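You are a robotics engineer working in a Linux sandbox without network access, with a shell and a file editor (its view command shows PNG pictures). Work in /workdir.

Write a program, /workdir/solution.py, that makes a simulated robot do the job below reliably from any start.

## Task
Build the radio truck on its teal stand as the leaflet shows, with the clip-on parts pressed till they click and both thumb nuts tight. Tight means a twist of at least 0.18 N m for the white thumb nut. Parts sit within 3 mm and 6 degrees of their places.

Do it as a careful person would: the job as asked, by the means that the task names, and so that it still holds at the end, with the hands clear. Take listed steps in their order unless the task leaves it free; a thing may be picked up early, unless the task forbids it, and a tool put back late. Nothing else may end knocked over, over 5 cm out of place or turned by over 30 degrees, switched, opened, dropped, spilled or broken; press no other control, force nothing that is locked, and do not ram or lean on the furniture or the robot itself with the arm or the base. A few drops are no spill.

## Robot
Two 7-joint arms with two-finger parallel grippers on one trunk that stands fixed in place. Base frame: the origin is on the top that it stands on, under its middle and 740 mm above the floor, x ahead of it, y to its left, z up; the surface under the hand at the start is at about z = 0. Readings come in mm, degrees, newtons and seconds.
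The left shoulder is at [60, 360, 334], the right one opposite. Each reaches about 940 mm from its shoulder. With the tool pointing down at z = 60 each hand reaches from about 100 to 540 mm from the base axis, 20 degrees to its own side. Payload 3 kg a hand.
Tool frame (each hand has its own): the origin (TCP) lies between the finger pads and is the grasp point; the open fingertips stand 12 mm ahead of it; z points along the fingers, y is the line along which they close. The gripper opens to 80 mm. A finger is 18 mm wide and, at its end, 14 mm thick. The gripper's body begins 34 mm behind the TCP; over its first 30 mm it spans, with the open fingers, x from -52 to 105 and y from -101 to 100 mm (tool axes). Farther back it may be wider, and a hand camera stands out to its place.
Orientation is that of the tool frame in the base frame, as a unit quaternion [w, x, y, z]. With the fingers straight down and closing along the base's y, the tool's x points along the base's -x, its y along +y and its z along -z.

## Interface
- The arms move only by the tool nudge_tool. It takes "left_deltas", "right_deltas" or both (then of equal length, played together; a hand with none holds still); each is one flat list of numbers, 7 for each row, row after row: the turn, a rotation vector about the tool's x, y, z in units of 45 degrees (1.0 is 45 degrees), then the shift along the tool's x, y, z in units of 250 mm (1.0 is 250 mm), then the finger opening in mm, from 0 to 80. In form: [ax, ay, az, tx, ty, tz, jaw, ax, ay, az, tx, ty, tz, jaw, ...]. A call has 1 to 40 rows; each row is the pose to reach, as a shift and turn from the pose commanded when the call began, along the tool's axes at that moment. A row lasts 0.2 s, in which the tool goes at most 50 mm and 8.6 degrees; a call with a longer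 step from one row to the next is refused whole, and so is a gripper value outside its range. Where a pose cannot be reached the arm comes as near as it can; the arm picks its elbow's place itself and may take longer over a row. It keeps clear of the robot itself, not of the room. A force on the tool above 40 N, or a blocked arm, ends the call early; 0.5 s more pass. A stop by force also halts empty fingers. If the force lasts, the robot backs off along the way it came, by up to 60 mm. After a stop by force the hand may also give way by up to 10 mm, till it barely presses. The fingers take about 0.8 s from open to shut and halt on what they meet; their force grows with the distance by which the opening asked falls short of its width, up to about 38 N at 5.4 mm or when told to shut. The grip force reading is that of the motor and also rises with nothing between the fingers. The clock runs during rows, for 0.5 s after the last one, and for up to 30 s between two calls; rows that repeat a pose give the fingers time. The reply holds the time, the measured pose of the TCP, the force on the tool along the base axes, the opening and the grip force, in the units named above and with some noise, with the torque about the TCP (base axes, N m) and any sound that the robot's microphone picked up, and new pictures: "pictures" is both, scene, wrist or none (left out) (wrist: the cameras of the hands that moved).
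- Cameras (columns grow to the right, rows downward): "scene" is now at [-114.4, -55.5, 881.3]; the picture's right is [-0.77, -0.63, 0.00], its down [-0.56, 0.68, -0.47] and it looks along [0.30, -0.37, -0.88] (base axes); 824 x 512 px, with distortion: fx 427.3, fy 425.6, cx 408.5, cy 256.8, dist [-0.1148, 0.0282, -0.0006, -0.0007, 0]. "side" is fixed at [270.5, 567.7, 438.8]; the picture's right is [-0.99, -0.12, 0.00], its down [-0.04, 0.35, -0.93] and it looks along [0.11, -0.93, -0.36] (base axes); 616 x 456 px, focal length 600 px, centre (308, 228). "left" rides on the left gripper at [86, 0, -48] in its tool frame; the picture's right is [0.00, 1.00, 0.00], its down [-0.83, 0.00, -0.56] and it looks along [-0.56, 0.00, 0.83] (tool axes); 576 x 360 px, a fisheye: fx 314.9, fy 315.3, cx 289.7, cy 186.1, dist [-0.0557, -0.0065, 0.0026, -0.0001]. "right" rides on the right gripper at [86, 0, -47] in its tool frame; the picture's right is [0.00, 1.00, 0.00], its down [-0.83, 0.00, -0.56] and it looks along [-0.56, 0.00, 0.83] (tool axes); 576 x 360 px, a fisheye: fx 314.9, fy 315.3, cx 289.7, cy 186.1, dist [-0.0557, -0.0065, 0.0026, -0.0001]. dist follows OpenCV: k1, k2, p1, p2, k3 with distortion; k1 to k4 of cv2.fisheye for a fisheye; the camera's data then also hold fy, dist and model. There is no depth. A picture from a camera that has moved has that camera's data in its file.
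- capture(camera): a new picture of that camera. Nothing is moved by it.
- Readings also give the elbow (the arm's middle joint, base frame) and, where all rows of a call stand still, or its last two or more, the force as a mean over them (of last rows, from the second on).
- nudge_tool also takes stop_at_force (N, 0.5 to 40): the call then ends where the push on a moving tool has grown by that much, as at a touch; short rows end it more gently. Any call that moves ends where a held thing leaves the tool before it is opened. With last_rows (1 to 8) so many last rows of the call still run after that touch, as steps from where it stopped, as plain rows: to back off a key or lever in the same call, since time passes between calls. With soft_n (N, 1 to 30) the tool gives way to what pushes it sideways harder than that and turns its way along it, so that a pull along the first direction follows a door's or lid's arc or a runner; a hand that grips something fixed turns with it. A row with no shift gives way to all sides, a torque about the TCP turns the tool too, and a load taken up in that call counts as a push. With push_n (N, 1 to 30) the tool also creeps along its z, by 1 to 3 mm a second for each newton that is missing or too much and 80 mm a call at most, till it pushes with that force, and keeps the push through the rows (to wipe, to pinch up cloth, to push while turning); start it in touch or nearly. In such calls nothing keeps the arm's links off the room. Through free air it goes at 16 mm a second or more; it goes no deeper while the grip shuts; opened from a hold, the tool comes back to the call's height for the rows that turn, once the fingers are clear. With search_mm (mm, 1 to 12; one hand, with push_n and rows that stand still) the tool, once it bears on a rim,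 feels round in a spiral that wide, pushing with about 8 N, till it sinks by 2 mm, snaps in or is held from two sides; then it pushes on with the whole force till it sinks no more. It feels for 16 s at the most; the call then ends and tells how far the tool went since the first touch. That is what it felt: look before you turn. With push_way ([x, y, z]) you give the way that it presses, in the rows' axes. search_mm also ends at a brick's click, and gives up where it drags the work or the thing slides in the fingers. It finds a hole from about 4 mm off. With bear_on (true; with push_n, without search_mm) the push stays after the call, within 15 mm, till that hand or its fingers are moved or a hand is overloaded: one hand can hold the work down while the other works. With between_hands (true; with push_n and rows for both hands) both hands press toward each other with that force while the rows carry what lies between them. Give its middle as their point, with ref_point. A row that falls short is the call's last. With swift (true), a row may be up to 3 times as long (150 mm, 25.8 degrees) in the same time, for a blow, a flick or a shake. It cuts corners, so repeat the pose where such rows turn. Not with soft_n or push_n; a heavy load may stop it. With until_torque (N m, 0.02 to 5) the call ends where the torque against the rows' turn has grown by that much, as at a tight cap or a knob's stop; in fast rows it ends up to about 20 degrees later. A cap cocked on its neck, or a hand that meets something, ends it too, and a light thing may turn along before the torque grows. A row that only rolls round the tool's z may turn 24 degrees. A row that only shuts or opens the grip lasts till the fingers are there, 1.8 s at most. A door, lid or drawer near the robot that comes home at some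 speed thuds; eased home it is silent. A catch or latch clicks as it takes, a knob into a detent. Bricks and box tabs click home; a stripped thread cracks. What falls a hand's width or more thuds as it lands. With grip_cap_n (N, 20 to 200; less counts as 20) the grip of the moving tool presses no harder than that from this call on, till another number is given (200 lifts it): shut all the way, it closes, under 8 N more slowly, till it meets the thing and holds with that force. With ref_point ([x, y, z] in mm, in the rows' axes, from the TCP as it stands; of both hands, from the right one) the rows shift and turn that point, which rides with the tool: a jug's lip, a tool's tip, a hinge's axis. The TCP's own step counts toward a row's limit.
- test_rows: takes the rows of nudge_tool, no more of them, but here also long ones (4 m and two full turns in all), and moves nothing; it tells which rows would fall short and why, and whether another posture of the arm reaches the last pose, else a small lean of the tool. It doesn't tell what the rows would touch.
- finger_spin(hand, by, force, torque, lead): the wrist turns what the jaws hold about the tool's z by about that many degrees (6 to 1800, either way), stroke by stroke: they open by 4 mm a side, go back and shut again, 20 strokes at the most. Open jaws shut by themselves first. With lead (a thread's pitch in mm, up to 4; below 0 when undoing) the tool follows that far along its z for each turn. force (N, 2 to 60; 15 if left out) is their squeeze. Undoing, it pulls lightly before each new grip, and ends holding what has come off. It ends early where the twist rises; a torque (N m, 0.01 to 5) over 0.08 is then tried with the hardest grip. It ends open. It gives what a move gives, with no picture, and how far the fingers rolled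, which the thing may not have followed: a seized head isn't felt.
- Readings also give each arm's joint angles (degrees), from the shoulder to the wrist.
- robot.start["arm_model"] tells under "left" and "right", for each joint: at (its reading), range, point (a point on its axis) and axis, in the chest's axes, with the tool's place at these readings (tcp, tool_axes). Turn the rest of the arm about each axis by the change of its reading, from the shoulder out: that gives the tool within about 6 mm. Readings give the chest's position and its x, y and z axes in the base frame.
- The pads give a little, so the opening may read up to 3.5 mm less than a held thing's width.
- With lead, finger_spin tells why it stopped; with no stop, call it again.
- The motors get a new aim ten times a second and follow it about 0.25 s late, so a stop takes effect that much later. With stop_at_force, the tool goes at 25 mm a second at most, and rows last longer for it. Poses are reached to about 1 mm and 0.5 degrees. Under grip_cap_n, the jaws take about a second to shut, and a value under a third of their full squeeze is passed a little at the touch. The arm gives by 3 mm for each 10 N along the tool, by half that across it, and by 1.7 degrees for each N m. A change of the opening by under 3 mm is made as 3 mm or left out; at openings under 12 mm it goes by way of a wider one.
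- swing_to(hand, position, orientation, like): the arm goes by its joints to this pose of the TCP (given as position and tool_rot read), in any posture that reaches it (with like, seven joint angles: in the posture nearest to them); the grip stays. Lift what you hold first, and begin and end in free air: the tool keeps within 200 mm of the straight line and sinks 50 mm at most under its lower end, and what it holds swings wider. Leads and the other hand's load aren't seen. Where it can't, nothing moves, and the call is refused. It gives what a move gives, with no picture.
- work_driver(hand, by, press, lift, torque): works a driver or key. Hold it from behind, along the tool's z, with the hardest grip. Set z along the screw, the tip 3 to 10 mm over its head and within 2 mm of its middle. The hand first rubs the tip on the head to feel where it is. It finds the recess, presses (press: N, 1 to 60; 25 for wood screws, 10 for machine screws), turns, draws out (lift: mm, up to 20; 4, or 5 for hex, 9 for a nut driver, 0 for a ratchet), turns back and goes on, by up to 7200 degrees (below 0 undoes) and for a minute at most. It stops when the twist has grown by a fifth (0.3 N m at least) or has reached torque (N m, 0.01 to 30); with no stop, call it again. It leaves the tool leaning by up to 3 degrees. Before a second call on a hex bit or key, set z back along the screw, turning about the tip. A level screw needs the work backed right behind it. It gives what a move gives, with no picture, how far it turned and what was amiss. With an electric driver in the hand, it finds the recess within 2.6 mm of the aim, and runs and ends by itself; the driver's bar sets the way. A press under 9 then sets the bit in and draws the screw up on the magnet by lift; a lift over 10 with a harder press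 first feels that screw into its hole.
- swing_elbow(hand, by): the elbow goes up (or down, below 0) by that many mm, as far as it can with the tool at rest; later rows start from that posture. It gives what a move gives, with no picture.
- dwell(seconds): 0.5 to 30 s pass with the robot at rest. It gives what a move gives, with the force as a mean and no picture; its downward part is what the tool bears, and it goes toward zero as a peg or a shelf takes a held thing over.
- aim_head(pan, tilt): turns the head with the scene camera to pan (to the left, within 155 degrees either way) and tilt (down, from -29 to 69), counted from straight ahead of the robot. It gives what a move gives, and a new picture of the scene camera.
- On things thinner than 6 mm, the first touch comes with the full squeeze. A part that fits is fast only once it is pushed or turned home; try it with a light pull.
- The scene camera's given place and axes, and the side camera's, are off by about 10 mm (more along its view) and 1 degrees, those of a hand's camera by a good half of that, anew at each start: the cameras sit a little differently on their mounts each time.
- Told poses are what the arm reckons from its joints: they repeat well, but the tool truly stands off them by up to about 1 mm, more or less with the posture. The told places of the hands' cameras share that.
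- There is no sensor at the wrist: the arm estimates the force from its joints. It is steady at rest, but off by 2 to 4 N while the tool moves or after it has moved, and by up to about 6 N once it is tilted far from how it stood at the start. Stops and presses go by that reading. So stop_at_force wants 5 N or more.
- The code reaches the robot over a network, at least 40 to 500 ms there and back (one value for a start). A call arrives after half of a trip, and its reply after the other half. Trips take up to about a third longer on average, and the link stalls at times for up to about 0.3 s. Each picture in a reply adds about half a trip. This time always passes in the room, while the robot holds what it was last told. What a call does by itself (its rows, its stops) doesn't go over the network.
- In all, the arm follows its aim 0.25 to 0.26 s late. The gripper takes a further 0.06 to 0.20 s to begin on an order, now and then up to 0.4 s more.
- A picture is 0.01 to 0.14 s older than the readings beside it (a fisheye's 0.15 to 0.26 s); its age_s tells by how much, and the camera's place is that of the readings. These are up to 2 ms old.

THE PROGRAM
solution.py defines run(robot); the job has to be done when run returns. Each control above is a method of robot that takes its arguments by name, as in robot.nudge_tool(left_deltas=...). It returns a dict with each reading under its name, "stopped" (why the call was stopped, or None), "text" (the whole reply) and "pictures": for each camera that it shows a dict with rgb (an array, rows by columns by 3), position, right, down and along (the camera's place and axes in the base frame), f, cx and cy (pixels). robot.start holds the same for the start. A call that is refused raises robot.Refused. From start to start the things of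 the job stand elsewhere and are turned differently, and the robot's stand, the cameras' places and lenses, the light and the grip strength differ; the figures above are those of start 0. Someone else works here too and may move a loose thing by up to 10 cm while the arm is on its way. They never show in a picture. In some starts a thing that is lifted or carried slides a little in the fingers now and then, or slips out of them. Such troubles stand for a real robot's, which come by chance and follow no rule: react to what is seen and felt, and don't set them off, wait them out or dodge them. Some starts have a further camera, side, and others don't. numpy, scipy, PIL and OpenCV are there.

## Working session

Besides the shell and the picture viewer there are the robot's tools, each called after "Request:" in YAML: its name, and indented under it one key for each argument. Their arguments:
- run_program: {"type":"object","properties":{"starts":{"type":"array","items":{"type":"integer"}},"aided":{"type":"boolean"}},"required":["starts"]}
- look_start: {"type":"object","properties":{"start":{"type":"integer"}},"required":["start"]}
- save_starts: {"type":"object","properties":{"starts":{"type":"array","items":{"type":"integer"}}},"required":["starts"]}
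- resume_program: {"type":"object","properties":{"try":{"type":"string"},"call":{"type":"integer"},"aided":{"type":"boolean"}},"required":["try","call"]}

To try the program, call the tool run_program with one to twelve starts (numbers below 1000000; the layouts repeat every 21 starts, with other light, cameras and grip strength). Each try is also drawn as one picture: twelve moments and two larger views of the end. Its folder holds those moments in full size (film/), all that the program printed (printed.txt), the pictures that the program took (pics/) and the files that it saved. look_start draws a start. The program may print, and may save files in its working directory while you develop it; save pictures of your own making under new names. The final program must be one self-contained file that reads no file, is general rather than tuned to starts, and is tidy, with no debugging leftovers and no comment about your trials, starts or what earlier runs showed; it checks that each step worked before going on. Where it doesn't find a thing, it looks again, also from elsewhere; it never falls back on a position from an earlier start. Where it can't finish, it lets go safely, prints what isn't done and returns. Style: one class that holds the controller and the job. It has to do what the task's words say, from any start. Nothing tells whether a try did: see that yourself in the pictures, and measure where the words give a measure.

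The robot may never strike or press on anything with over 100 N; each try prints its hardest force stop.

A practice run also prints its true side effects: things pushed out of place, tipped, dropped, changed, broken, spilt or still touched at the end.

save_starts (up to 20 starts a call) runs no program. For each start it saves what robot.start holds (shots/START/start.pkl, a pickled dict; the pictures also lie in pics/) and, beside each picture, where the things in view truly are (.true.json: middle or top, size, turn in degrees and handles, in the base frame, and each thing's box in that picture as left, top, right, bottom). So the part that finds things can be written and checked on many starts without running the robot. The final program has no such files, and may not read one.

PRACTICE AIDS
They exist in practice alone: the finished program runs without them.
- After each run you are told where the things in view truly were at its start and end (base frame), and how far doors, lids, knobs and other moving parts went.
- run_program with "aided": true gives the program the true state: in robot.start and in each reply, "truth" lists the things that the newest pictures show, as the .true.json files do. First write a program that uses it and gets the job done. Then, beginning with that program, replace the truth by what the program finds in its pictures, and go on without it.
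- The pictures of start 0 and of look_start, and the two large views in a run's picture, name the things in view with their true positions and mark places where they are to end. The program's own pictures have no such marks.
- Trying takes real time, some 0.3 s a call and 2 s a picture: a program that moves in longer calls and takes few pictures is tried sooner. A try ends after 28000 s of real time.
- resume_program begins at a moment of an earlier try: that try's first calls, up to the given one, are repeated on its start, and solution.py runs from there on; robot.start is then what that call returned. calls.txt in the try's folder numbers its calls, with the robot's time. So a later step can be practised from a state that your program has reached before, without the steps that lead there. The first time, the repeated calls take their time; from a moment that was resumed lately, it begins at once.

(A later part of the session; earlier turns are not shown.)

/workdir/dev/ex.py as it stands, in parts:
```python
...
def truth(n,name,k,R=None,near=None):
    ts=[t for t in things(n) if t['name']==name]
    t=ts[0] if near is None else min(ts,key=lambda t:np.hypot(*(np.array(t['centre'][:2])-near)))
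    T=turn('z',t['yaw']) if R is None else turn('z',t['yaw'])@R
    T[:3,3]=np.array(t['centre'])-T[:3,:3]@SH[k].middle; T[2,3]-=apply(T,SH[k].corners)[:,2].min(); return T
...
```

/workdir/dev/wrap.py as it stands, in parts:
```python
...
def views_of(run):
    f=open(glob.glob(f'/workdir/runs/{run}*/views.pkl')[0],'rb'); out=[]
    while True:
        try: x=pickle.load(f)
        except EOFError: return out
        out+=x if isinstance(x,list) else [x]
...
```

```bash
cd /workdir && cat src/30_vision.py; cat dev/wrap.py dev/full.py dev/held.py dev/lg.sh
```

```text
# ---------------------------------------------------------------- pictures

def grey_of(rgb):
    """The colour that the grey table has in a picture."""
    pixels = rgb[::4, ::4].reshape(-1, 3) + np.float32(1)
    shares = pixels / pixels.mean(1, keepdims=True)
    plain = np.ptp(shares, axis=1) <= max(0.45, np.percentile(np.ptp(shares, axis=1), 20))
    return np.median(shares[plain], 0) * np.median(pixels[plain])


def make_view(picture, correction):
    """A picture with its lens and its camera's frame, as told and as corrected."""
    told = shift(*picture["position"])
    u, _, v = np.linalg.svd(np.array([picture["right"], picture["down"], picture["along"]], float).T)
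    told[:3, :3] = u @ v
    rgb = np.asarray(picture["rgb"])
    smooth = cv2.GaussianBlur(rgb.astype(np.float32), (0, 0), 0.6)
    return Record(rgb=rgb, smooth=smooth, grey=grey_of(rgb), told=told, frame=told @ correction, blockers=[], fields={},
                  focal=np.array([picture["f"], picture.get("fy", picture["f"])]),
                  centre=np.array([picture["cx"], picture["cy"]]), bend=np.array(picture["dist"], float))


def bent(view, angle):
    k, square = view.bend, angle * angle
    return 1 + square * (k[0] + square * (k[1] + square * (k[2] + square * k[3])))


def project(view, points):
    """Pixels of points in a hand camera's fisheye picture."""
    local = (points - view.frame[:3, 3]) @ view.frame[:3, :3]
    radius = np.hypot(local[..., 0], local[..., 1]) + 1e-9
    angle = np.minimum(np.arctan2(radius, local[..., 2]), 1.45)
    return local[..., :2] * (angle * bent(view, angle) / radius)[..., None] * view.focal + view.centre


def rays(view, pixels):
    flat = (np.asarray(pixels, float) - view.centre) / view.focal
    radius = norm(flat, axis=-1) + 1e-9
    angle = radius
    for _ in range(10):
        angle = radius / bent(view, angle)
    local = np.concatenate([flat * (np.sin(angle) / radius)[..., None], np.cos(angle)[..., None]], -1)
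    return local @ view.frame[:3, :3].T


def on_level(view, pixels, height):
    ways = rays(view, pixels)
    return view.frame[:3, 3] + ways * ((height - view.frame[2, 3]) / ways[..., 2:])


def in_picture(view, pixels, margin=3):
    height, width = view.rgb.shape[:2]
    x, y = abs(pixels[..., 0] - width / 2), abs(pixels[..., 1] - height / 2)
    return (x < width / 2 - margin) & (y < height / 2 - margin) & (x * x + y * y < (0.545 * width - margin) ** 2)


def sample(image, pixels):
    pixels = np.asarray(pixels, np.float32)
    flat = pixels.reshape(-1, pixels.shape[-2], 2)
    values = cv2.remap(image, flat[..., 0], flat[..., 1], cv2.INTER_LINEAR, borderMode=cv2.BORDER_REPLICATE)
    return values.reshape(pixels.shape[:-1] + image.shape[2:])


def seen_edges(view, shape, frame, others=(), most=700):
    """The shape's edges that this picture shows past the fingers and the other (shape, frame) pairs."""
    eye = view.frame[:3, 3]
    points, tangents = outline(shape, frame, eye, most)
    keep = np.flatnonzero(in_picture(view, project(view, points), 5))
    for other, place in list(view.blockers) + list(others):
        keep = keep[~hidden(other, place, points[keep], eye)]
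    return points[keep], tangents[keep]


def find_edges(view, points, tangents, reach):
    """For each edge point: pixels to the picture's nearest edge, how sure that is, and pixels per mm of motion."""
    pixels = project(view, points)
    along = unit(project(view, points + 0.1 * tangents) - pixels)
    across = along[:, ::-1] * [-1, 1]
    gain = np.stack([((project(view, points + 0.05 * way) - pixels) * across).sum(1) / 0.05 for way in np.eye(3)], 1)
    steps = np.arange(-reach - 1, reach + 1.01, 0.5)
    line = pixels[:, None] + across[:, None] * steps[:, None]
    profile = sum(sample(view.smooth, line + k * along[:, None]) for k in (-1.2, 0, 1.2)) / 3
    slope = norm(profile[:, 2:] - profile[:, :-2], axis=2)
    middle = slope[:, 1:-1]
    merit = np.sqrt(middle) * (middle >= slope[:, :-2]) * (middle >= slope[:, 2:]) * np.exp(-(steps[2:-2] / reach) ** 2)
    best, rows = merit.argmax(1) + 1, np.arange(len(points))
    before, peak, after = slope[rows, best - 1], slope[rows, best], slope[rows, best + 1]
    offset = steps[best + 1] + 0.25 * (before - after) / np.minimum(before - 2 * peak + after, -1e-6)
    found = (merit.max(1) > 0) & in_picture(view, pixels, reach + 2)
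    return np.where(found, offset, 0), found * peak ** 2 / (peak ** 2 + 49), gain


def robust_step(slopes, offsets, weights, stiffness, pull, reach):
    """Least-squares step that discounts stray edges and is held back by a prior."""
    step = np.zeros(slopes.shape[1])
    for _ in range(6):
        weight = weights / (1 + ((offsets - slopes @ step) / max(0.5, reach / 4)) ** 2) ** 2
        step = np.linalg.solve(slopes.T @ (slopes * weight[:, None]) + stiffness,
                               slopes.T @ (weight * offsets) + stiffness @ pull)
    return step


def fit(views, members, frame, spread, axes=np.eye(3), others=(), reaches=(5, 3, 2, 2, 1.5)):
    """Moves a rigid group of (shape, offset) members till its edges lie on the pictures' edges.

    spread says how far the frame may be off, in shifts along and turns about the given axes."""
    basis = np.kron(np.eye(2), axes)
    stiffness = 3 * basis @ np.diag(np.array(spread, float) ** -2) @ basis.T
    start, edges = frame, []
    for index, reach in enumerate(reaches):
        if index % 2 == 0:
            edges = []
            for view in views:
                for shape, offset in members:
                    rest = [(s, frame @ o) for s, o in members if o is not offset] + list(others)
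                    points, tangents = seen_edges(view, shape, frame @ offset, rest)
                    if len(points):
                        edges.append((view, apply(inv(frame), points), tangents @ frame[:3, :3]))
        if not edges:
            return frame
        rows = []
        for view, points, tangents in edges:
            points = apply(frame, points)
            zoom = np.clip(230 / norm(points.mean(0) - view.frame[:3, 3]), 1, max(1, reach / 2))
            offsets, weights, gain = find_edges(view, points, tangents @ frame[:3, :3].T, round(2 * reach * zoom) / 2)
            rows.append(np.c_[gain, np.radians(np.cross(points - frame[:3, 3], gain)), offsets, weights])
        rows = np.vstack(rows)
        pull = np.r_[start[:3, 3] - frame[:3, 3], untwist(start @ inv(frame))[3:]]
        frame = moved(frame, robust_step(rows[:, :6], rows[:, 6], rows[:, 7], stiffness, pull, reach))
    return frame


def edge_field(image, floor=1.5):
    """Per pixel, how surely a thin edge passes, as a vector at twice the angle of its normal."""
    dx, dy = cv2.Sobel(image, cv2.CV_32F, 1, 0, scale=1 / 8), cv2.Sobel(image, cv2.CV_32F, 0, 1, scale=1 / 8)
    mix = np.full((1, 3), 1 / 3, np.float32)
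    xx, yy, xy = (cv2.GaussianBlur(cv2.transform(a * b, mix), (0, 0), 0.7) for a, b in ((dx, dx), (dy, dy), (dx, dy)))
    vectors = cv2.merge([xx - yy, 2 * xy])
    energy = cv2.magnitude(xx - yy, 2 * xy) + 1e-6
    slope = np.sqrt(energy)
    ridge = np.maximum(slope - 0.8 * cv2.GaussianBlur(slope, (0, 0), 3), 0) ** 2
    noise = max(0.5, floor * float(np.median(slope[::3, ::3]))) ** 2
    return vectors * (ridge / (ridge + noise) / energy)[..., None]


def field_of(view, blur=0.0):
    if blur not in view.fields:
        view.fields[blur] = cv2.GaussianBlur(field_of(view), (0, 0), blur) if blur else edge_field(view.smooth)
    return view.fields[blur]


def edge_support(view, points, tangents, blur=0.0, shifts=np.zeros((1, 3))):
    """For each shift and edge point, how well the picture bears that edge out (-1 to 1)."""
    along = unit(project(view, points + 0.1 * tangents) - project(view, points))
    wanted = np.c_[along[:, 1] ** 2 - along[:, 0] ** 2, -2 * along[:, 0] * along[:, 1]].astype(np.float32)
    pixels = project(view, points + shifts[:, None])
    return np.einsum("spk,pk->sp", sample(field_of(view, blur), pixels), wanted) * in_picture(view, pixels)


def support(views, shape, frame, others=(), slack=0):
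    """The share of the shape's visible edges that the pictures bear out within the slack, and how many points that rests on."""
    shifts = slack * np.vstack([np.zeros(3), np.eye(3), -np.eye(3)])[:7 if slack else 1]
    values = [edge_support(view, *edges, shifts=shifts).max(0) for view in views
              for edges in [seen_edges(view, shape, frame, others, 400)] if len(edges[0])]
    return (float(np.concatenate(values).mean()), sum(map(len, values))) if values else (0.0, 0)


def search(views, shape, frame, span, turns, others=(), step=1.5):
    """The best fitting frame among level shifts within the span and the given turns about the vertical."""
    line = np.arange(-span, span + 0.01, step)
    shifts = np.array([[x, y, 0] for x in line for y in line])
    middle = shift(*apply(frame, shape.middle))
    best = -np.inf, frame
    for angle in turns:
        place = middle @ turn("z", angle) @ inv(middle) @ frame
        total = np.zeros(len(shifts))
        for view in views:
            points, tangents = seen_edges(view, shape, place, others, 220)
            if len(points):
                blur = round(0.9 * step * view.focal[0] / norm(middle[:3, 3] - view.frame[:3, 3])) / 2
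                total += edge_support(view, points, tangents, blur, shifts).sum(1) / (len(points) + 20)
        if total.max() > best[0]:
            best = total.max(), shift(*shifts[total.argmax()]) @ place
    return best[1]



def teal_blob(rgb):
    """The pixels of the largest teal patch."""
    hue, colourful, bright = cv2.split(cv2.cvtColor(np.ascontiguousarray(rgb), cv2.COLOR_RGB2HSV))
    mask = ((abs(hue.astype(int) - 90) < 12) & (colourful > 85) & (bright > 20)).astype(np.uint8)
    count, labels, stats, _ = cv2.connectedComponentsWithStats(cv2.morphologyEx(mask, cv2.MORPH_OPEN, np.ones((3, 3))))
    return np.argwhere(labels == 1 + stats[1:, 4].argmax())[:, ::-1] if count > 1 else np.zeros((0, 2))


def head_ray(picture, pixel):
    lens = np.array([[picture["f"], 0, picture["cx"]], [0, picture.get("fy", picture["f"]), picture["cy"]], [0, 0, 1]])
    flat = cv2.undistortPoints(np.array([[pixel]], float), lens, np.array(picture.get("dist", [0] * 5), float))
    return np.r_[flat.ravel(), 1] @ np.array([picture["right"], picture["down"], picture["along"]])


def rough_mount(views, stand):
    """The camera's correction and the stand's frame that match the stand's teal outline in the pictures."""
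    ways = np.array([[np.cos(angle), np.sin(angle)] for angle in np.arange(16) * np.pi / 8])
    blobs = [teal_blob(view.rgb) for view in views]
    extents = [(blob @ ways.T).max(0) for blob in blobs]
    middle = np.median([on_level(view, blob.mean(0), 12) for view, blob in zip(views, blobs)], 0)

    def misfit(values):
        corners = apply(shift(*values[6:8]) @ turn("z", values[8]), stand.corners[:16])
        for view in views:
            view.frame = view.told @ twist(values)
        misses = [(project(view, corners) @ ways.T).max(0) - extent for view, extent in zip(views, extents)]
        return np.concatenate(misses + [values[:3] / 8, values[3:6]])

    best = min((least_squares(misfit, np.r_[np.zeros(6), middle[:2], yaw], loss="soft_l1") for yaw in (-150, -90, -30)),
               key=lambda result: result.cost).x
    return twist(best), shift(*best[6:8]) @ turn("z", best[8])


def pad_edges(view):
    """Points and directions (base frame) along the edges of both finger pads."""
    ends = PAD_EDGES + [0, view.opening / 2, 0]
    starts, stops = apply(view.tool, np.vstack([ends, ends * [1, -1, 1]])).transpose(1, 0, 2)
    return np.linspace(starts, stops, 10).reshape(-1, 3), np.tile(unit(stops - starts), (10, 1))


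def match_pads(views, correction):
    """The camera's correction, shifted across its view so that the finger pads fall on their edges in the pictures."""
    shifts, scores = np.mgrid[-7:7.1:0.5, -7:7.1:0.5, 0:1].reshape(3, -1).T, 0
    for view in views:
        view.frame = view.told @ correction
        scores += edge_support(view, *pad_edges(view), 1.0, -shifts @ view.frame[:3, :3].T).sum(1)
    return correction @ shift(*shifts[scores.argmax()])


def fit_mount(views, shape, frame, correction, reaches, pads=True):
    """Refines the camera's correction and an upright shape's frame together, on the edges of the shape and the pads."""
    stiffness = 3 * np.diag(np.array([6, 6, 6, 1, 1, 1, 20, 20, 0.5, 10.0]) ** -2)
    for reach in reaches:
        rows = []
        for view in views:
            view.frame = view.told @ correction
            for (points, tangents), free in [(seen_edges(view, shape, frame), 1)] + [(pad_edges(view), 0)] * pads:
                offsets, weights, gain = find_edges(view, points, tangents, reach)
                axes, turning = view.frame[:3, :3], np.radians(np.cross(points - view.frame[:3, 3], gain))
                yawing = np.radians(np.cross(points - frame[:3, 3], gain))[:, 2]
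                rows.append(np.c_[-gain @ axes, -turning @ axes, free * gain, free * yawing, offsets, weights * (3 - 2 * free)])
        rows, pull = np.vstack(rows), np.r_[-untwist(correction), 0, 0, -frame[2, 3], 0]
        step = robust_step(rows[:, :10], rows[:, 10], rows[:, 11], stiffness, pull, reach)
        correction, frame = correction @ twist(step), moved(frame, np.r_[step[6:9], 0, 0, step[9]])
    for view in views:
        view.frame = view.told @ correction
    return correction, frame


def find_mount(views, shape):
    """The camera's correction and the stand's frame, from pictures that show the stand."""
    correction, frame = rough_mount(views, shape)
    correction, frame = fit_mount(views, shape, frame, correction, (6, 4, 3), pads=False)
    frame = max((frame, frame @ turn("z", 180)), key=lambda each: support(views, shape, each)[0])
    return fit_mount(views, shape, frame, match_pads(views, correction), (6, 5, 4, 3, 2, 2, 2, 1.5))
"development wrapper: logs calls and pictures"
from sol import *
import pickle,time,traceback,copy,glob
np.set_printoptions(suppress=True,precision=2,linewidth=200)
def strip(v):
    return Record(**{k:x for k,x in vars(v).items() if k not in('smooth','fields')})
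def dress(v):
    if v.rgb.ndim<3: v.rgb=cv2.imdecode(v.rgb,1)
    v.smooth=cv2.GaussianBlur(v.rgb.astype(np.float32),(0,0),0.6); v.fields={}; return v
def fmt(x):
    if isinstance(x,(float,np.floating)): return '%.2f'%x
    if isinstance(x,(tuple,list,np.ndarray)): return '['+' '.join(('%.1f'%y if len(x)>2 else fmt(y)) if isinstance(y,(float,np.floating)) else fmt(y) for y in x)+']'
    return str(x)
class Dev(TruckBuilder):
    quiet=(); loud=False
    def __init__(s,robot):
        s.t0=time.time(); s.n=0; s.trace=[]; s.truth=[]; s.views=[]
        if 'left' not in robot.start.get('pictures',{}) or 'right' not in robot.start['pictures']: robot.start['pictures']=pickle.load(open('/workdir/shots/0/start.pkl','rb'))['pictures']
        super().__init__(robot)
    def note(s,*a):
        if a[0] not in s.quiet: s.log(s.n,*map(fmt,a))
    def log(s,*a):
        if s.loud: print(*a)
        else:
            with open('log.txt','a') as f: print(*a,file=f)
    def call(s,control,**k):
        try: r=super().call(control,**k)
        except InterruptedError:
            s.n+=1; s.log(s.n,'  SLIP',s.state['stopped'],[l for l in s.state['text'].splitlines() if l.startswith('heard')]); raise
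        except s.robot.Refused as e:
            s.trace.append('x'); s.refusals=getattr(s,'refusals',0)+1; s.log(s.n,'  refused',control,k.get('hand'),str(e)[:150]); raise
        s.n+=1; s.trace.append(control[0] if k.get('pictures','none')=='none' else 'P')
        if r.get('truth'): s.truth=r['truth']
        if r['stopped']: s.log(s.n,'  stopped',control[:5],r['stopped'][:95].replace('stopped in row','row').replace('the force on the tool changed by as much as was asked','touch').split(';')[0])
        for l in r['text'].splitlines():
            if l.startswith('heard'): s.log(s.n,'  ',l)
        return r
    def arrived(s,arm,goal):
        ok=super().arrived(arm,goal)
        if not ok and not s.state['stopped']: s.note('  short',arm.name,s.tool(arm)[:3,3],s.tool(arm)[:3,3]-goal[:3,3],apart(s.tool(arm),goal)[1],s.joints(arm).round().astype(int).tolist(),[l[l.find('('):][:90] for l in s.state['text'].splitlines() if 'short' in l or 'reach' in l][:1])
        return ok
    def set_room(s,*a): s.room=a; super().set_room(*a)
    def look(s,arm):
        v=super().look(arm); v.hand=arm.name; v.n=s.n; w=strip(v); w.truth=s.truth; w.rgb=cv2.imencode('.png',np.ascontiguousarray(v.rgb))[1]
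        w.things=[(p.kind,p.frame.copy() if p.state!='held' else s.tool([a for a in s.arms if a.load is p][0])@inv(p.grip),p.state) for p in s.parts+[s.stand] if p.state!='lost']
        with open('views.pkl','ab') as f: pickle.dump(w,f)
        return v
    def save(s):
        parts=[{k:(x if k!='views' else [strip(v) for v in x]) for k,x in vars(p).items() if k not in('shape','carrier')} for p in s.parts]
        arms=[dict(top=a.top,slant=a.slant,jaw=a.jaw,correction=a.correction,aim=a.aim,camera=a.camera,load=[i for i,p in enumerate(s.parts) if p is a.load]) for a in s.arms]
        pickle.dump(dict(n=s.n,parts=parts,arms=arms,stand=s.stand.frame,room=s.room,extra=getattr(s,'extra',None)),open('state%d.pkl'%s.n,'wb'))
    def load(s,run,n):
        d=pickle.load(open(glob.glob(f'/workdir/runs/{run}*/state{n}.pkl')[0],'rb')); s.n=d['n']; s.set_stand(d['stand']); s.set_room(*(d['room'] if len(d['room'])==3 else (d['room'][0],[(c[:,0].min(),c[:,1].min(),c[:,1].max()) for c in d['room'][2].corners.reshape(-1,8,3)],d['room'][1]))); s.extra=d['extra']
        for p,(kind,carrier,place) in zip(d['parts'],STEPS):
            q=Record(**{'home':p['state']=='fitted','frame':None,**p}); q.shape=s.kit[kind]; q.carrier=next(x for x in s.parts+[s.stand] if x.kind==carrier); q.seat=shift(*place); q.step=len(s.parts); q.views=[dress(v) for v in p.get('views',[])]; s.parts.append(q)
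        for a,x in zip(s.arms,d['arms']):
            vars(a).update(x); a.load=s.parts[x['load'][0]] if x['load'] else None
    def fit_part(s,p):
        if p.home: return True
        s.save(); s.note('--',p.kind,'%.0fs'%(time.time()-s.t0)); return super().fit_part(p)
    def finish(s):
        import resource; print('calls',s.n,'%.0f s'%(time.time()-s.t0),'cpu %.0f'%time.process_time(),'MB',resource.getrusage(0).ru_maxrss//1000)
    def part(s,kind,i=0): return [p for p in s.parts if p.kind==kind][i]
    def force(s,arm): return np.array(s.state[arm.name+'_contact_force'],float)
def views_of(run):
    f=open(glob.glob(f'/workdir/runs/{run}*/views.pkl')[0],'rb'); out=[]
    while True:
        try: x=pickle.load(f)
        except EOFError: return out
        out+=x if isinstance(x,list) else [x]
def runner(body,cls=Dev):
    def run(robot):
        b=cls(robot)
        try: body(b)
        except Exception: print(traceback.format_exc()[-900:])
        b.finish()
    return run
import sys,os; sys.path.insert(0,'/workdir/dev')
from wrap import *
run=runner(lambda b: b.build())
from wrap import *
NAME={'chassis':'truck chassis','motor':'truck motor','battery':'truck battery','receiver':'radio receiver','bumper':'truck bumper','body':'truck body','nut':'white thumb nut','seat':'truck seat','aerial':'truck aerial','exhaust':'exhaust stack','cab':'truck cab','beacon':'roof beacon'}
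SH={k:make_shape(SOLIDS[k]) for k in SOLIDS}
def truth_of(v,k,T):
    m=apply(T,SH[k].middle); c=[t for t in v.truth if t['name']==NAME.get(k,k)]
    return min(c,key=lambda t:norm(t['centre']-m)) if c else None
if __name__=='__main__':
  for r in sys.argv[1:]:
    prev=None; cnt=0
    for v in views_of(r):
        h=[(k,T) for k,T,s in v.things if s=='held']
        if not h: prev=v; continue
        k,T=h[0]; t=truth_of(v,k,T)
        if prev is None or t is None: continue
        T0=min([U for kk,U,s in prev.things if kk==k],key=lambda U:norm(U[:3,3]-prev.tool[:3,3])); t0=truth_of(prev,k,T0); cnt+=1
        if t0:
            d=inv(T)[:3,:3]@(t['centre']-apply(T,SH[k].middle))-inv(T0)[:3,:3]@(t0['centre']-apply(T0,SH[k].middle)); tilt=np.degrees(np.arccos(np.clip(T[2,2],-1,1)))
            dt=abs(t['tilt']-tilt) if k not in('geared axle','plain axle','nut','spare wheel') else 0
            if norm(d)>1.9 or dt>3: print(r[4:],v.n,k,'d(base)',(T[:3,:3]@d).round(1),'tilt',t['tilt'],'vs %.0f'%tilt,'grip',untwist(inv(T)@v.tool@inv(DOWN)).round().astype(int).tolist())
        prev=None
    print(r,cnt,'carries')
#!/bin/bash
# lg.sh RUN_startS from to : log lines without routine ones
awk -v a=${2:-0} -v b=${3:-99999} '$1>=a && $1<=b' /workdir/runs/$1*/log.txt | grep -v "^[0-9]* \(carrier\|tipped\|spin\|lower\|shut\) " | grep -v " grip .* $" | awk '!($2=="place" && $(NF-7)+0>0.4 || $2=="place" && $(NF-7)+0>0.4)' | cut -c1-${W:-170}
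```

```bash
cd /workdir/dev && export OMP_NUM_THREADS=1 OPENBLAS_NUM_THREADS=1 && sed -i '1s/^/import sys\n/' held.py && python3 held.py 052_start0 052_start1 052_start2 052_start8; python3 - <<'E'
from wrap import *
v=views_of('052_start2')[60]
print(v.truth[0], len(v.truth))
E
```

```text
start0 151 geared axle d(base) [ 1.9 -1.4 -5.6] tilt 14 vs 0 grip [0, -43, 4, 0, 0, 90]
start0 197 receiver d(base) [ 0.7  0.4 -4.9] tilt 1 vs 0 grip [1, 0, 17, 12, 0, 180]
start0 324 exhaust d(base) [-4.1  1.1  0.1] tilt 89 vs 90 grip [11, 0, 15, 0, 120, 0]
start0 451 chassis d(base) [ 2.  -0.9 -5.6] tilt 0 vs 0 grip [1, 0, 14, 0, 8, 0]
start0 646 receiver d(base) [-0.5 -1.8  1.4] tilt 0 vs 0 grip [0, 0, 17, 0, 0, 180]
start0 871 bumper d(base) [-1.4  1.8 -0. ] tilt 1 vs 0 grip [-4, -19, 16, 12, 12, -89]
start0 888 bumper d(base) [-1.3  1.8 -0. ] tilt 0 vs 0 grip [-4, -20, 17, 12, 12, -89]
start0 1031 bumper d(base) [-0.8  1.3 -1.6] tilt 4 vs 0 grip [-4, -20, 16, 13, 13, -89]
start0 1048 bumper d(base) [-0.8  0.8 -2.1] tilt 4 vs 0 grip [-4, -20, 16, 12, 12, -89]
start0 1065 bumper d(base) [-1.5  1.1 -0.7] tilt 1 vs 0 grip [-4, -20, 16, 13, 13, -89]
start0 1099 bumper d(base) [-0.8  0.9 -4. ] tilt 5 vs 0 grip [-4, -20, 16, 13, 13, -89]
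start0 1133 bumper d(base) [-1.6  1.  -0.3] tilt 0 vs 0 grip [-4, -20, 16, 13, 13, -89]
start0 1226 bumper d(base) [-1.4  1.4  0.1] tilt 1 vs 0 grip [-4, -20, 16, 13, 13, -89]
start0 1260 bumper d(base) [-1.7  1.7 -4.6] tilt 5 vs 0 grip [-4, -19, 16, 13, 13, -89]
start0 1302 bumper d(base) [-0.3  1.  -2.3] tilt 3 vs 0 grip [-4, -19, 16, 13, 13, -89]
start0 1370 bumper d(base) [ 0.3  1.2 -1.8] tilt 3 vs 0 grip [-4, -20, 16, 13, 13, -89]
start0 1421 bumper d(base) [-1.2  1.4 -0.7] tilt 0 vs 0 grip [-4, -20, 16, 13, 13, -89]
start0 1455 bumper d(base) [-1.   1.9 -0.6] tilt 1 vs 0 grip [-4, -20, 16, 12, 12, -89]
start0 1472 bumper d(base) [-1.   1.7  0. ] tilt 1 vs 0 grip [-4, -19, 16, 13, 13, -89]
start0 1523 bumper d(base) [-2.2  1.1  0.6] tilt 1 vs 0 grip [-4, -20, 16, 13, 13, -89]
start0 1594 bumper d(base) [-0.7 -1.9  0.5] tilt 0 vs 0 grip [-12, 0, 17, -12, 0, 180]
052_start0 72 carries
start1 182 exhaust d(base) [ 1.3  3.7 -0.1] tilt 90 vs 90 grip [7, 0, 17, 125, 0, 130]
start1 954 bull bar d(base) [ 0.5 -0.5 -2. ] tilt 92 vs 90 grip [13, 0, 9, 85, 0, 159]
start1 1082 bull bar d(base) [ 0.4  0.2 -2.3] tilt 92 vs 90 grip [14, 0, 9, 85, 0, 159]
start1 1211 bull bar d(base) [ 0.4  0.3 -4.5] tilt 91 vs 90 grip [14, 0, 9, 84, 0, 159]
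052_start1 54 carries
start2 390 body d(base) [-0.2 -0.4 -2.5] tilt 2 vs 0 grip [10, 0, 17, 0, 0, 0]
052_start2 16 carries
052_start8 9 carries
{'name': 'truck chassis', 'centre': [325.0, 0.0, 67.0], 'size': [236.0, 52.0, 65.0], 'yaw': -90.0, 'tilt': 0, 'foot_top_z': [34.0, 99.0]} 16
```

```bash
cd /workdir && for s in 0 1 2 8; do echo == $s; grep -c . runs/052_start$s/log.txt; grep "SLIP\|SLID" runs/052_start$s/log.txt | cut -c1-150 | head -14; done
```

```text
== 0
787
197 grip [4.3 -0.0 7.2 -0.2 25.2 0.0] [0.10 0.47] SLID
220 grip [-0.9 0.0 -3.8 0.0 20.9 -0.0] [0.26 0.40] SLID
378 grip [-8.5 -0.1 5.2 0.0 5.7 0.1] [0.04 0.18] SLID
395 grip [-9.0 0.1 5.0 0.0 6.0 -0.0] [0.03 0.19] SLID
412 grip [-9.0 0.1 5.1 -0.0 3.7 -0.1] [0.04 0.18] SLID
742   SLIP stopped in row 3 (right hand): the held thing left the tool; the commanded pose is now the measured one []
820 grip [2.1 0.0 1.5 -0.0 -18.1 -0.1] [0.16 0.30] SLID
837 grip [1.1 0.1 2.9 -0.0 -18.4 -0.0] [0.17 0.30] SLID
854 grip [0.8 -0.1 3.1 0.1 -18.1 -0.2] [0.16 0.27] SLID
871 grip [-3.9 0.0 10.0 -0.0 -17.8 0.0] [0.14 0.25] SLID
888 grip [0.9 0.1 2.1 -0.1 -17.7 0.1] [0.12 0.32] SLID
905 grip [0.2 -0.0 3.0 0.1 -15.6 -0.1] [0.17 0.34] SLID
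922 grip [-2.1 0.1 7.0 -0.1 -17.8 0.1] [0.09 0.25] SLID
939 grip [1.0 0.1 3.0 -0.1 -17.7 0.1] [0.15 0.26] SLID
== 1
391
198 grip [-0.9 0.1 -0.9 0.0 3.2 0.0] [0.36 0.71] SLID
271 grip [5.3 -0.1 -4.8 0.1 12.5 -0.1] [0.39 0.50] SLID
290 grip [6.4 0.1 -3.8 0.1 -0.5 0.0] [0.28 0.42] SLID
292 grip [1.0 0.0 -0.1 -0.1 15.1 0.0] [0.32 0.48] SLID
433 grip [1.2 0.0 -0.1 0.0 -20.3 -0.0] [0.59 0.86] SLID
449 grip [1.5 -0.0 -0.0 0.1 -20.8 -0.0] [0.61 0.87] SLID
465 grip [-0.7 -0.0 1.1 0.0 -21.0 -0.0] [0.59 0.87] SLID
481 grip [1.5 -0.1 0.0 -0.2 -20.9 0.2] [0.60 0.83] SLID
497 grip [1.1 0.1 0.0 -0.1 -21.1 0.0] [0.59 0.86] SLID
513 grip [0.6 0.0 0.1 0.1 -21.0 -0.0] [0.62 0.87] SLID
529 grip [0.2 0.0 -0.0 -0.0 -20.9 0.0] [0.61 0.87] SLID
545 grip [-0.7 -0.0 1.1 -0.0 -20.6 0.0] [0.59 0.84] SLID
561 grip [0.3 -0.0 0.1 0.1 -20.8 -0.0] [0.62 0.88] SLID
577 grip [-0.7 0.0 1.1 -0.0 -20.8 -0.0] [0.59 0.82] SLID
== 2
238
81 grip [1.4 -0.6 0.8 0.1 0.2 -0.3] [0.50 0.63] SLID
188 grip [-0.7 -0.3 -2.1 0.1 -2.4 -0.2] [0.39 0.62] SLID
390 grip [1.0 0.0 1.9 0.2 1.7 -0.3] [0.48 0.61] SLID
457 grip [-1.6 0.2 2.0 -0.0 -0.0 0.0] [0.55 0.67] SLID
564   SLIP stopped (right hand): the held thing left the tool; the commanded pose is now the measured one []
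== 8
63
105 grip [0.3 0.0 3.3 0.0 -15.5 -0.0] [0.61 0.73] SLID
122 grip [0.3 -0.3 3.2 0.2 -17.1 -0.1] [0.55 0.74] SLID
139 grip [0.3 -0.3 3.3 0.1 -18.7 -0.0] [0.60 0.75] SLID
141   SLIP stopped in row 3 (right hand): the held thing left the tool; the commanded pose is now the measured one []
```

```bash
cd /workdir/dev && cat multi.py; sed -n '/^def paint_support/,/^def /p;/^def merit_of/,/^def /p;/^def pin_down/,/^def /p' ../src/35_detect.py; sed -n '/^def outline/,/^def /p;/^def make_shape/,/^def /p' ../src/10_geo.py; W=140 ./lg.sh 052_start1 420 450;  W=140 ./lg.sh 052_start8 90 110
```

```text
"multi.py RUN:n:kind[:r] ... -> m1.png (overlay tiles)"
import sys,subprocess,cv2,numpy as np
from wrap import *
from sv import sheet
SH={}; V={}; ims=[]; S=int(__import__('os').environ.get('S',330)); cols=int(__import__('os').environ.get('C',5))
for a in sys.argv[1:]:
    run,ns,kind,*rest=a.split(':'); r=int(rest[0]) if rest else 80; vs=V.get(run) or V.setdefault(run,views_of(run))
    for n in map(int,ns.split(',')):
        v=dress(min(vs,key=lambda v:abs(v.n-n))); im=np.clip(255*(v.rgb[...,::-1]/np.percentile(v.rgb,99))**0.75,0,255).astype(np.uint8)
        th=[(SH.get(k) or SH.setdefault(k,make_shape(SOLIDS[k])),T,st,k) for k,T,st in v.things]
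        c=np.array([288,180.]); z=S/2/r
        m=sorted([(st!='held',norm(T[:3,3]-v.tool[:3,3]),i) for i,(s,T,st,k) in enumerate(th) if k==kind.replace('_',' ')])
        if m: s,T=th[m[0][2]][:2]; c=project(v,apply(T,s.middle))
        M=np.array([[z,0,0],[0,z,0.]]); M[:,2]=z*(r-c); im=cv2.warpAffine(im,M,(S,S),flags=cv2.INTER_CUBIC if z>1 else cv2.INTER_AREA)
        for s,T,st,k in th if len(rest)<2 else []:
            if norm(T[:3,3]-v.tool[:3,3])>330: continue
            pts=seen_edges(v,s,T,[(a,b) for a,b,_,_ in th if b is not T and norm(b[:3,3]-T[:3,3])<150],250)[0]
            for p in project(v,pts)@M[:,:2].T+M[:,2]: cv2.circle(im,(int(round(p[0])),int(round(p[1]))),int(z>1.5),(0,255,0) if st=='held' else (255,0,255),-1)
        cv2.putText(im,run.split('start')[-1]+':'+str(v.n),(3,14),0,0.5,(0,255,255),1); ims.append(im)
sheet(ims,min(cols,len(ims)),'/workdir/m1.png')
def paint_support(views, shape, frame, others=()):
    """How well the pictures show each of the shape's paints where it should be (0 to 1)."""
    spots, marks = apply(frame, shape.spots), []
    for view in views:
        shown = np.flatnonzero(in_picture(view, project(view, spots)))
        for blocker in [(shape, frame), *view.blockers, *others]:
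            shown = shown[~hidden(*blocker, spots[shown], view.frame[:3, 3])]
        if len(shown):
            features = hues((sample(view.smooth, project(view, spots[shown])) + 2) / view.grey)
            paints = np.array(list(PAINTS.values()))[shape.paints[shown]] * [1, 1, 1, 1.2, 1.2, 2]
            marks += zip(shape.paints[shown], likeness(features, paints))
    paints, values = np.reshape(marks, (-1, 2)).T
    counts = np.bincount(paints.astype(int))
    weights = np.minimum(counts, 8) / np.maximum(counts, 1)
    return float(weights[paints.astype(int)] @ values / max(1, weights @ counts))


def merit_of(views, shape, frame, others):
def merit_of(views, shape, frame, others):
    return support(views, shape, frame, others)[0] + 0.5 * paint_support(views, shape, frame, others)


def make_map(views, low, high):
def pin_down(views, shape, frame, others, span):
    """The best fit of a resting shape near the frame, either way round."""
    middle = shift(*apply(frame, shape.middle))
    others = [(other, place) for other, place in others
              if norm(apply(place, other.middle) - middle[:3, 3]) < other.radius + shape.radius + 70]
    upright = shape.symmetries[:, :3, :3] @ frame[2, :3] @ frame[2, :3] > 0.98
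    step = min(6, 150 / shape.radius)
    turns = [(0,)] if upright.sum() > 2 else [(angle - step, angle, angle + step) for angle in (0, 180)[:3 - upright.sum()]]
    options = [frame] + [search(views, shape, frame, span, each, others) for each in turns]
    options = [settle(views, shape, option, others) for option in options]
    return max(options, key=lambda option: merit_of(views, shape, option, others))


def find_parts(chart, views, kit, kinds, others, allowed, tumbled):
def make_shape(solids, spacing=1.5):
    """A hull with points along its outer edges and points over its skin."""
    shape, edges, skin = make_hull(solids), [], []
    for index, (corners, _) in enumerate(solids):
        hull = ConvexHull(corners)
        faces = hull.equations
        for face, neighbours in enumerate(hull.neighbors):
            a, b, c = corners[hull.simplices[face]]
            count = int(max(norm(b - a), norm(c - a), norm(c - b)) / 2.0) + 1
            u, v = np.nonzero(np.add.outer(np.arange(count + 1), np.arange(count + 1)) <= count)
            skin.append(a + np.outer(u / count, b - a) + np.outer(v / count, c - a))
            for opposite, other in enumerate(neighbours):
                if other > face and faces[face, :3] @ faces[other, :3] < 0.9999:
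                    start, end = corners[np.delete(hull.simplices[face], opposite)]
                    count = max(1, round(norm(end - start) / spacing))
                    rest = np.r_[unit(end - start), faces[face, :3], faces[other, :3], index]
                    points = start + np.outer((np.arange(count) + 0.5) / count, end - start)
                    edges.append(np.c_[points, np.tile(rest, (count, 1))])
    edges, skin = np.vstack(edges), np.vstack(skin[::-1])
    points, left, right, owner = edges[:, :3], edges[:, 6:9], edges[:, 9:12], edges[:, 12].astype(int)
    inside = depths(shape, points)
    inside[np.arange(len(points)), owner] = 1
    keep = inside.min(1) > -0.05
    alike = shape.colours[owner][:, None] == shape.colours
    for one, other in ((left, right), (right, left)):
        flush = ((depths(shape, points + 0.3 * other - 0.1 * one) < 0) & alike).any(1)
        keep &= ~(flush & (depths(shape, points + 0.3 * other + 0.2 * one).min(1) > 0))
    shape.edges, shape.tangents, shape.left, shape.right = points[keep], edges[keep, 3:6], left[keep], right[keep]
    shape.sharp = (shape.left * shape.right).sum(1) < 0.85
    skin = thinned_points(skin, 2.5)
    shape.skin = skin[depths(shape, skin).min(1) > -0.5]
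    return shape


def depths(shape, points):
def outline(shape, frame, eye, most=700):
    """Points and directions (base frame) of the edges that the shape shows to the eye."""
    ways = apply(inv(frame), eye) - shape.edges
    left, right = (ways * shape.left).sum(1) > 0, (ways * shape.right).sum(1) > 0
    shown = np.flatnonzero((left ^ right) | (left & right & shape.sharp))
    shown = shown[np.unique(np.linspace(0, len(shown) - 1, most).astype(int))]
    points = apply(frame, shape.edges[shown])
    free = ~hidden(shape, frame, points, eye)
    return points[free], shape.tangents[shown[free]] @ frame[:3, :3].T

422 seek motor 28 [[motor loose]]
422 shift bull bar right 2.13 3.07 [188.68 -226.99]
433 grip [1.2 0.0 -0.1 0.0 -20.3 -0.0] [0.59 0.86] SLID
433 put back
439 shift bull bar right 2.13 3.07 [188.68 -226.99]
449 grip [1.5 -0.0 -0.0 0.1 -20.8 -0.0] [0.61 0.87] SLID
449 put back
93 shift motor right 2.98 1.82 [187.14 -127.34]
105 grip [0.3 0.0 3.3 0.0 -15.5 -0.0] [0.61 0.73] SLID
105 put back
```

```bash
cd /workdir/dev && export OMP_NUM_THREADS=1 && S=330 C=4 python3 multi.py 052_start1:433:bull_bar:110 052_start8:105:motor:90 052_start0:197:receiver:90 052_start0:820:bumper:110 052_start0:378:chassis:190 052_start0:151:geared_axle:180 052_start1:271,292:motor:90
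```

```text
(no output)
```

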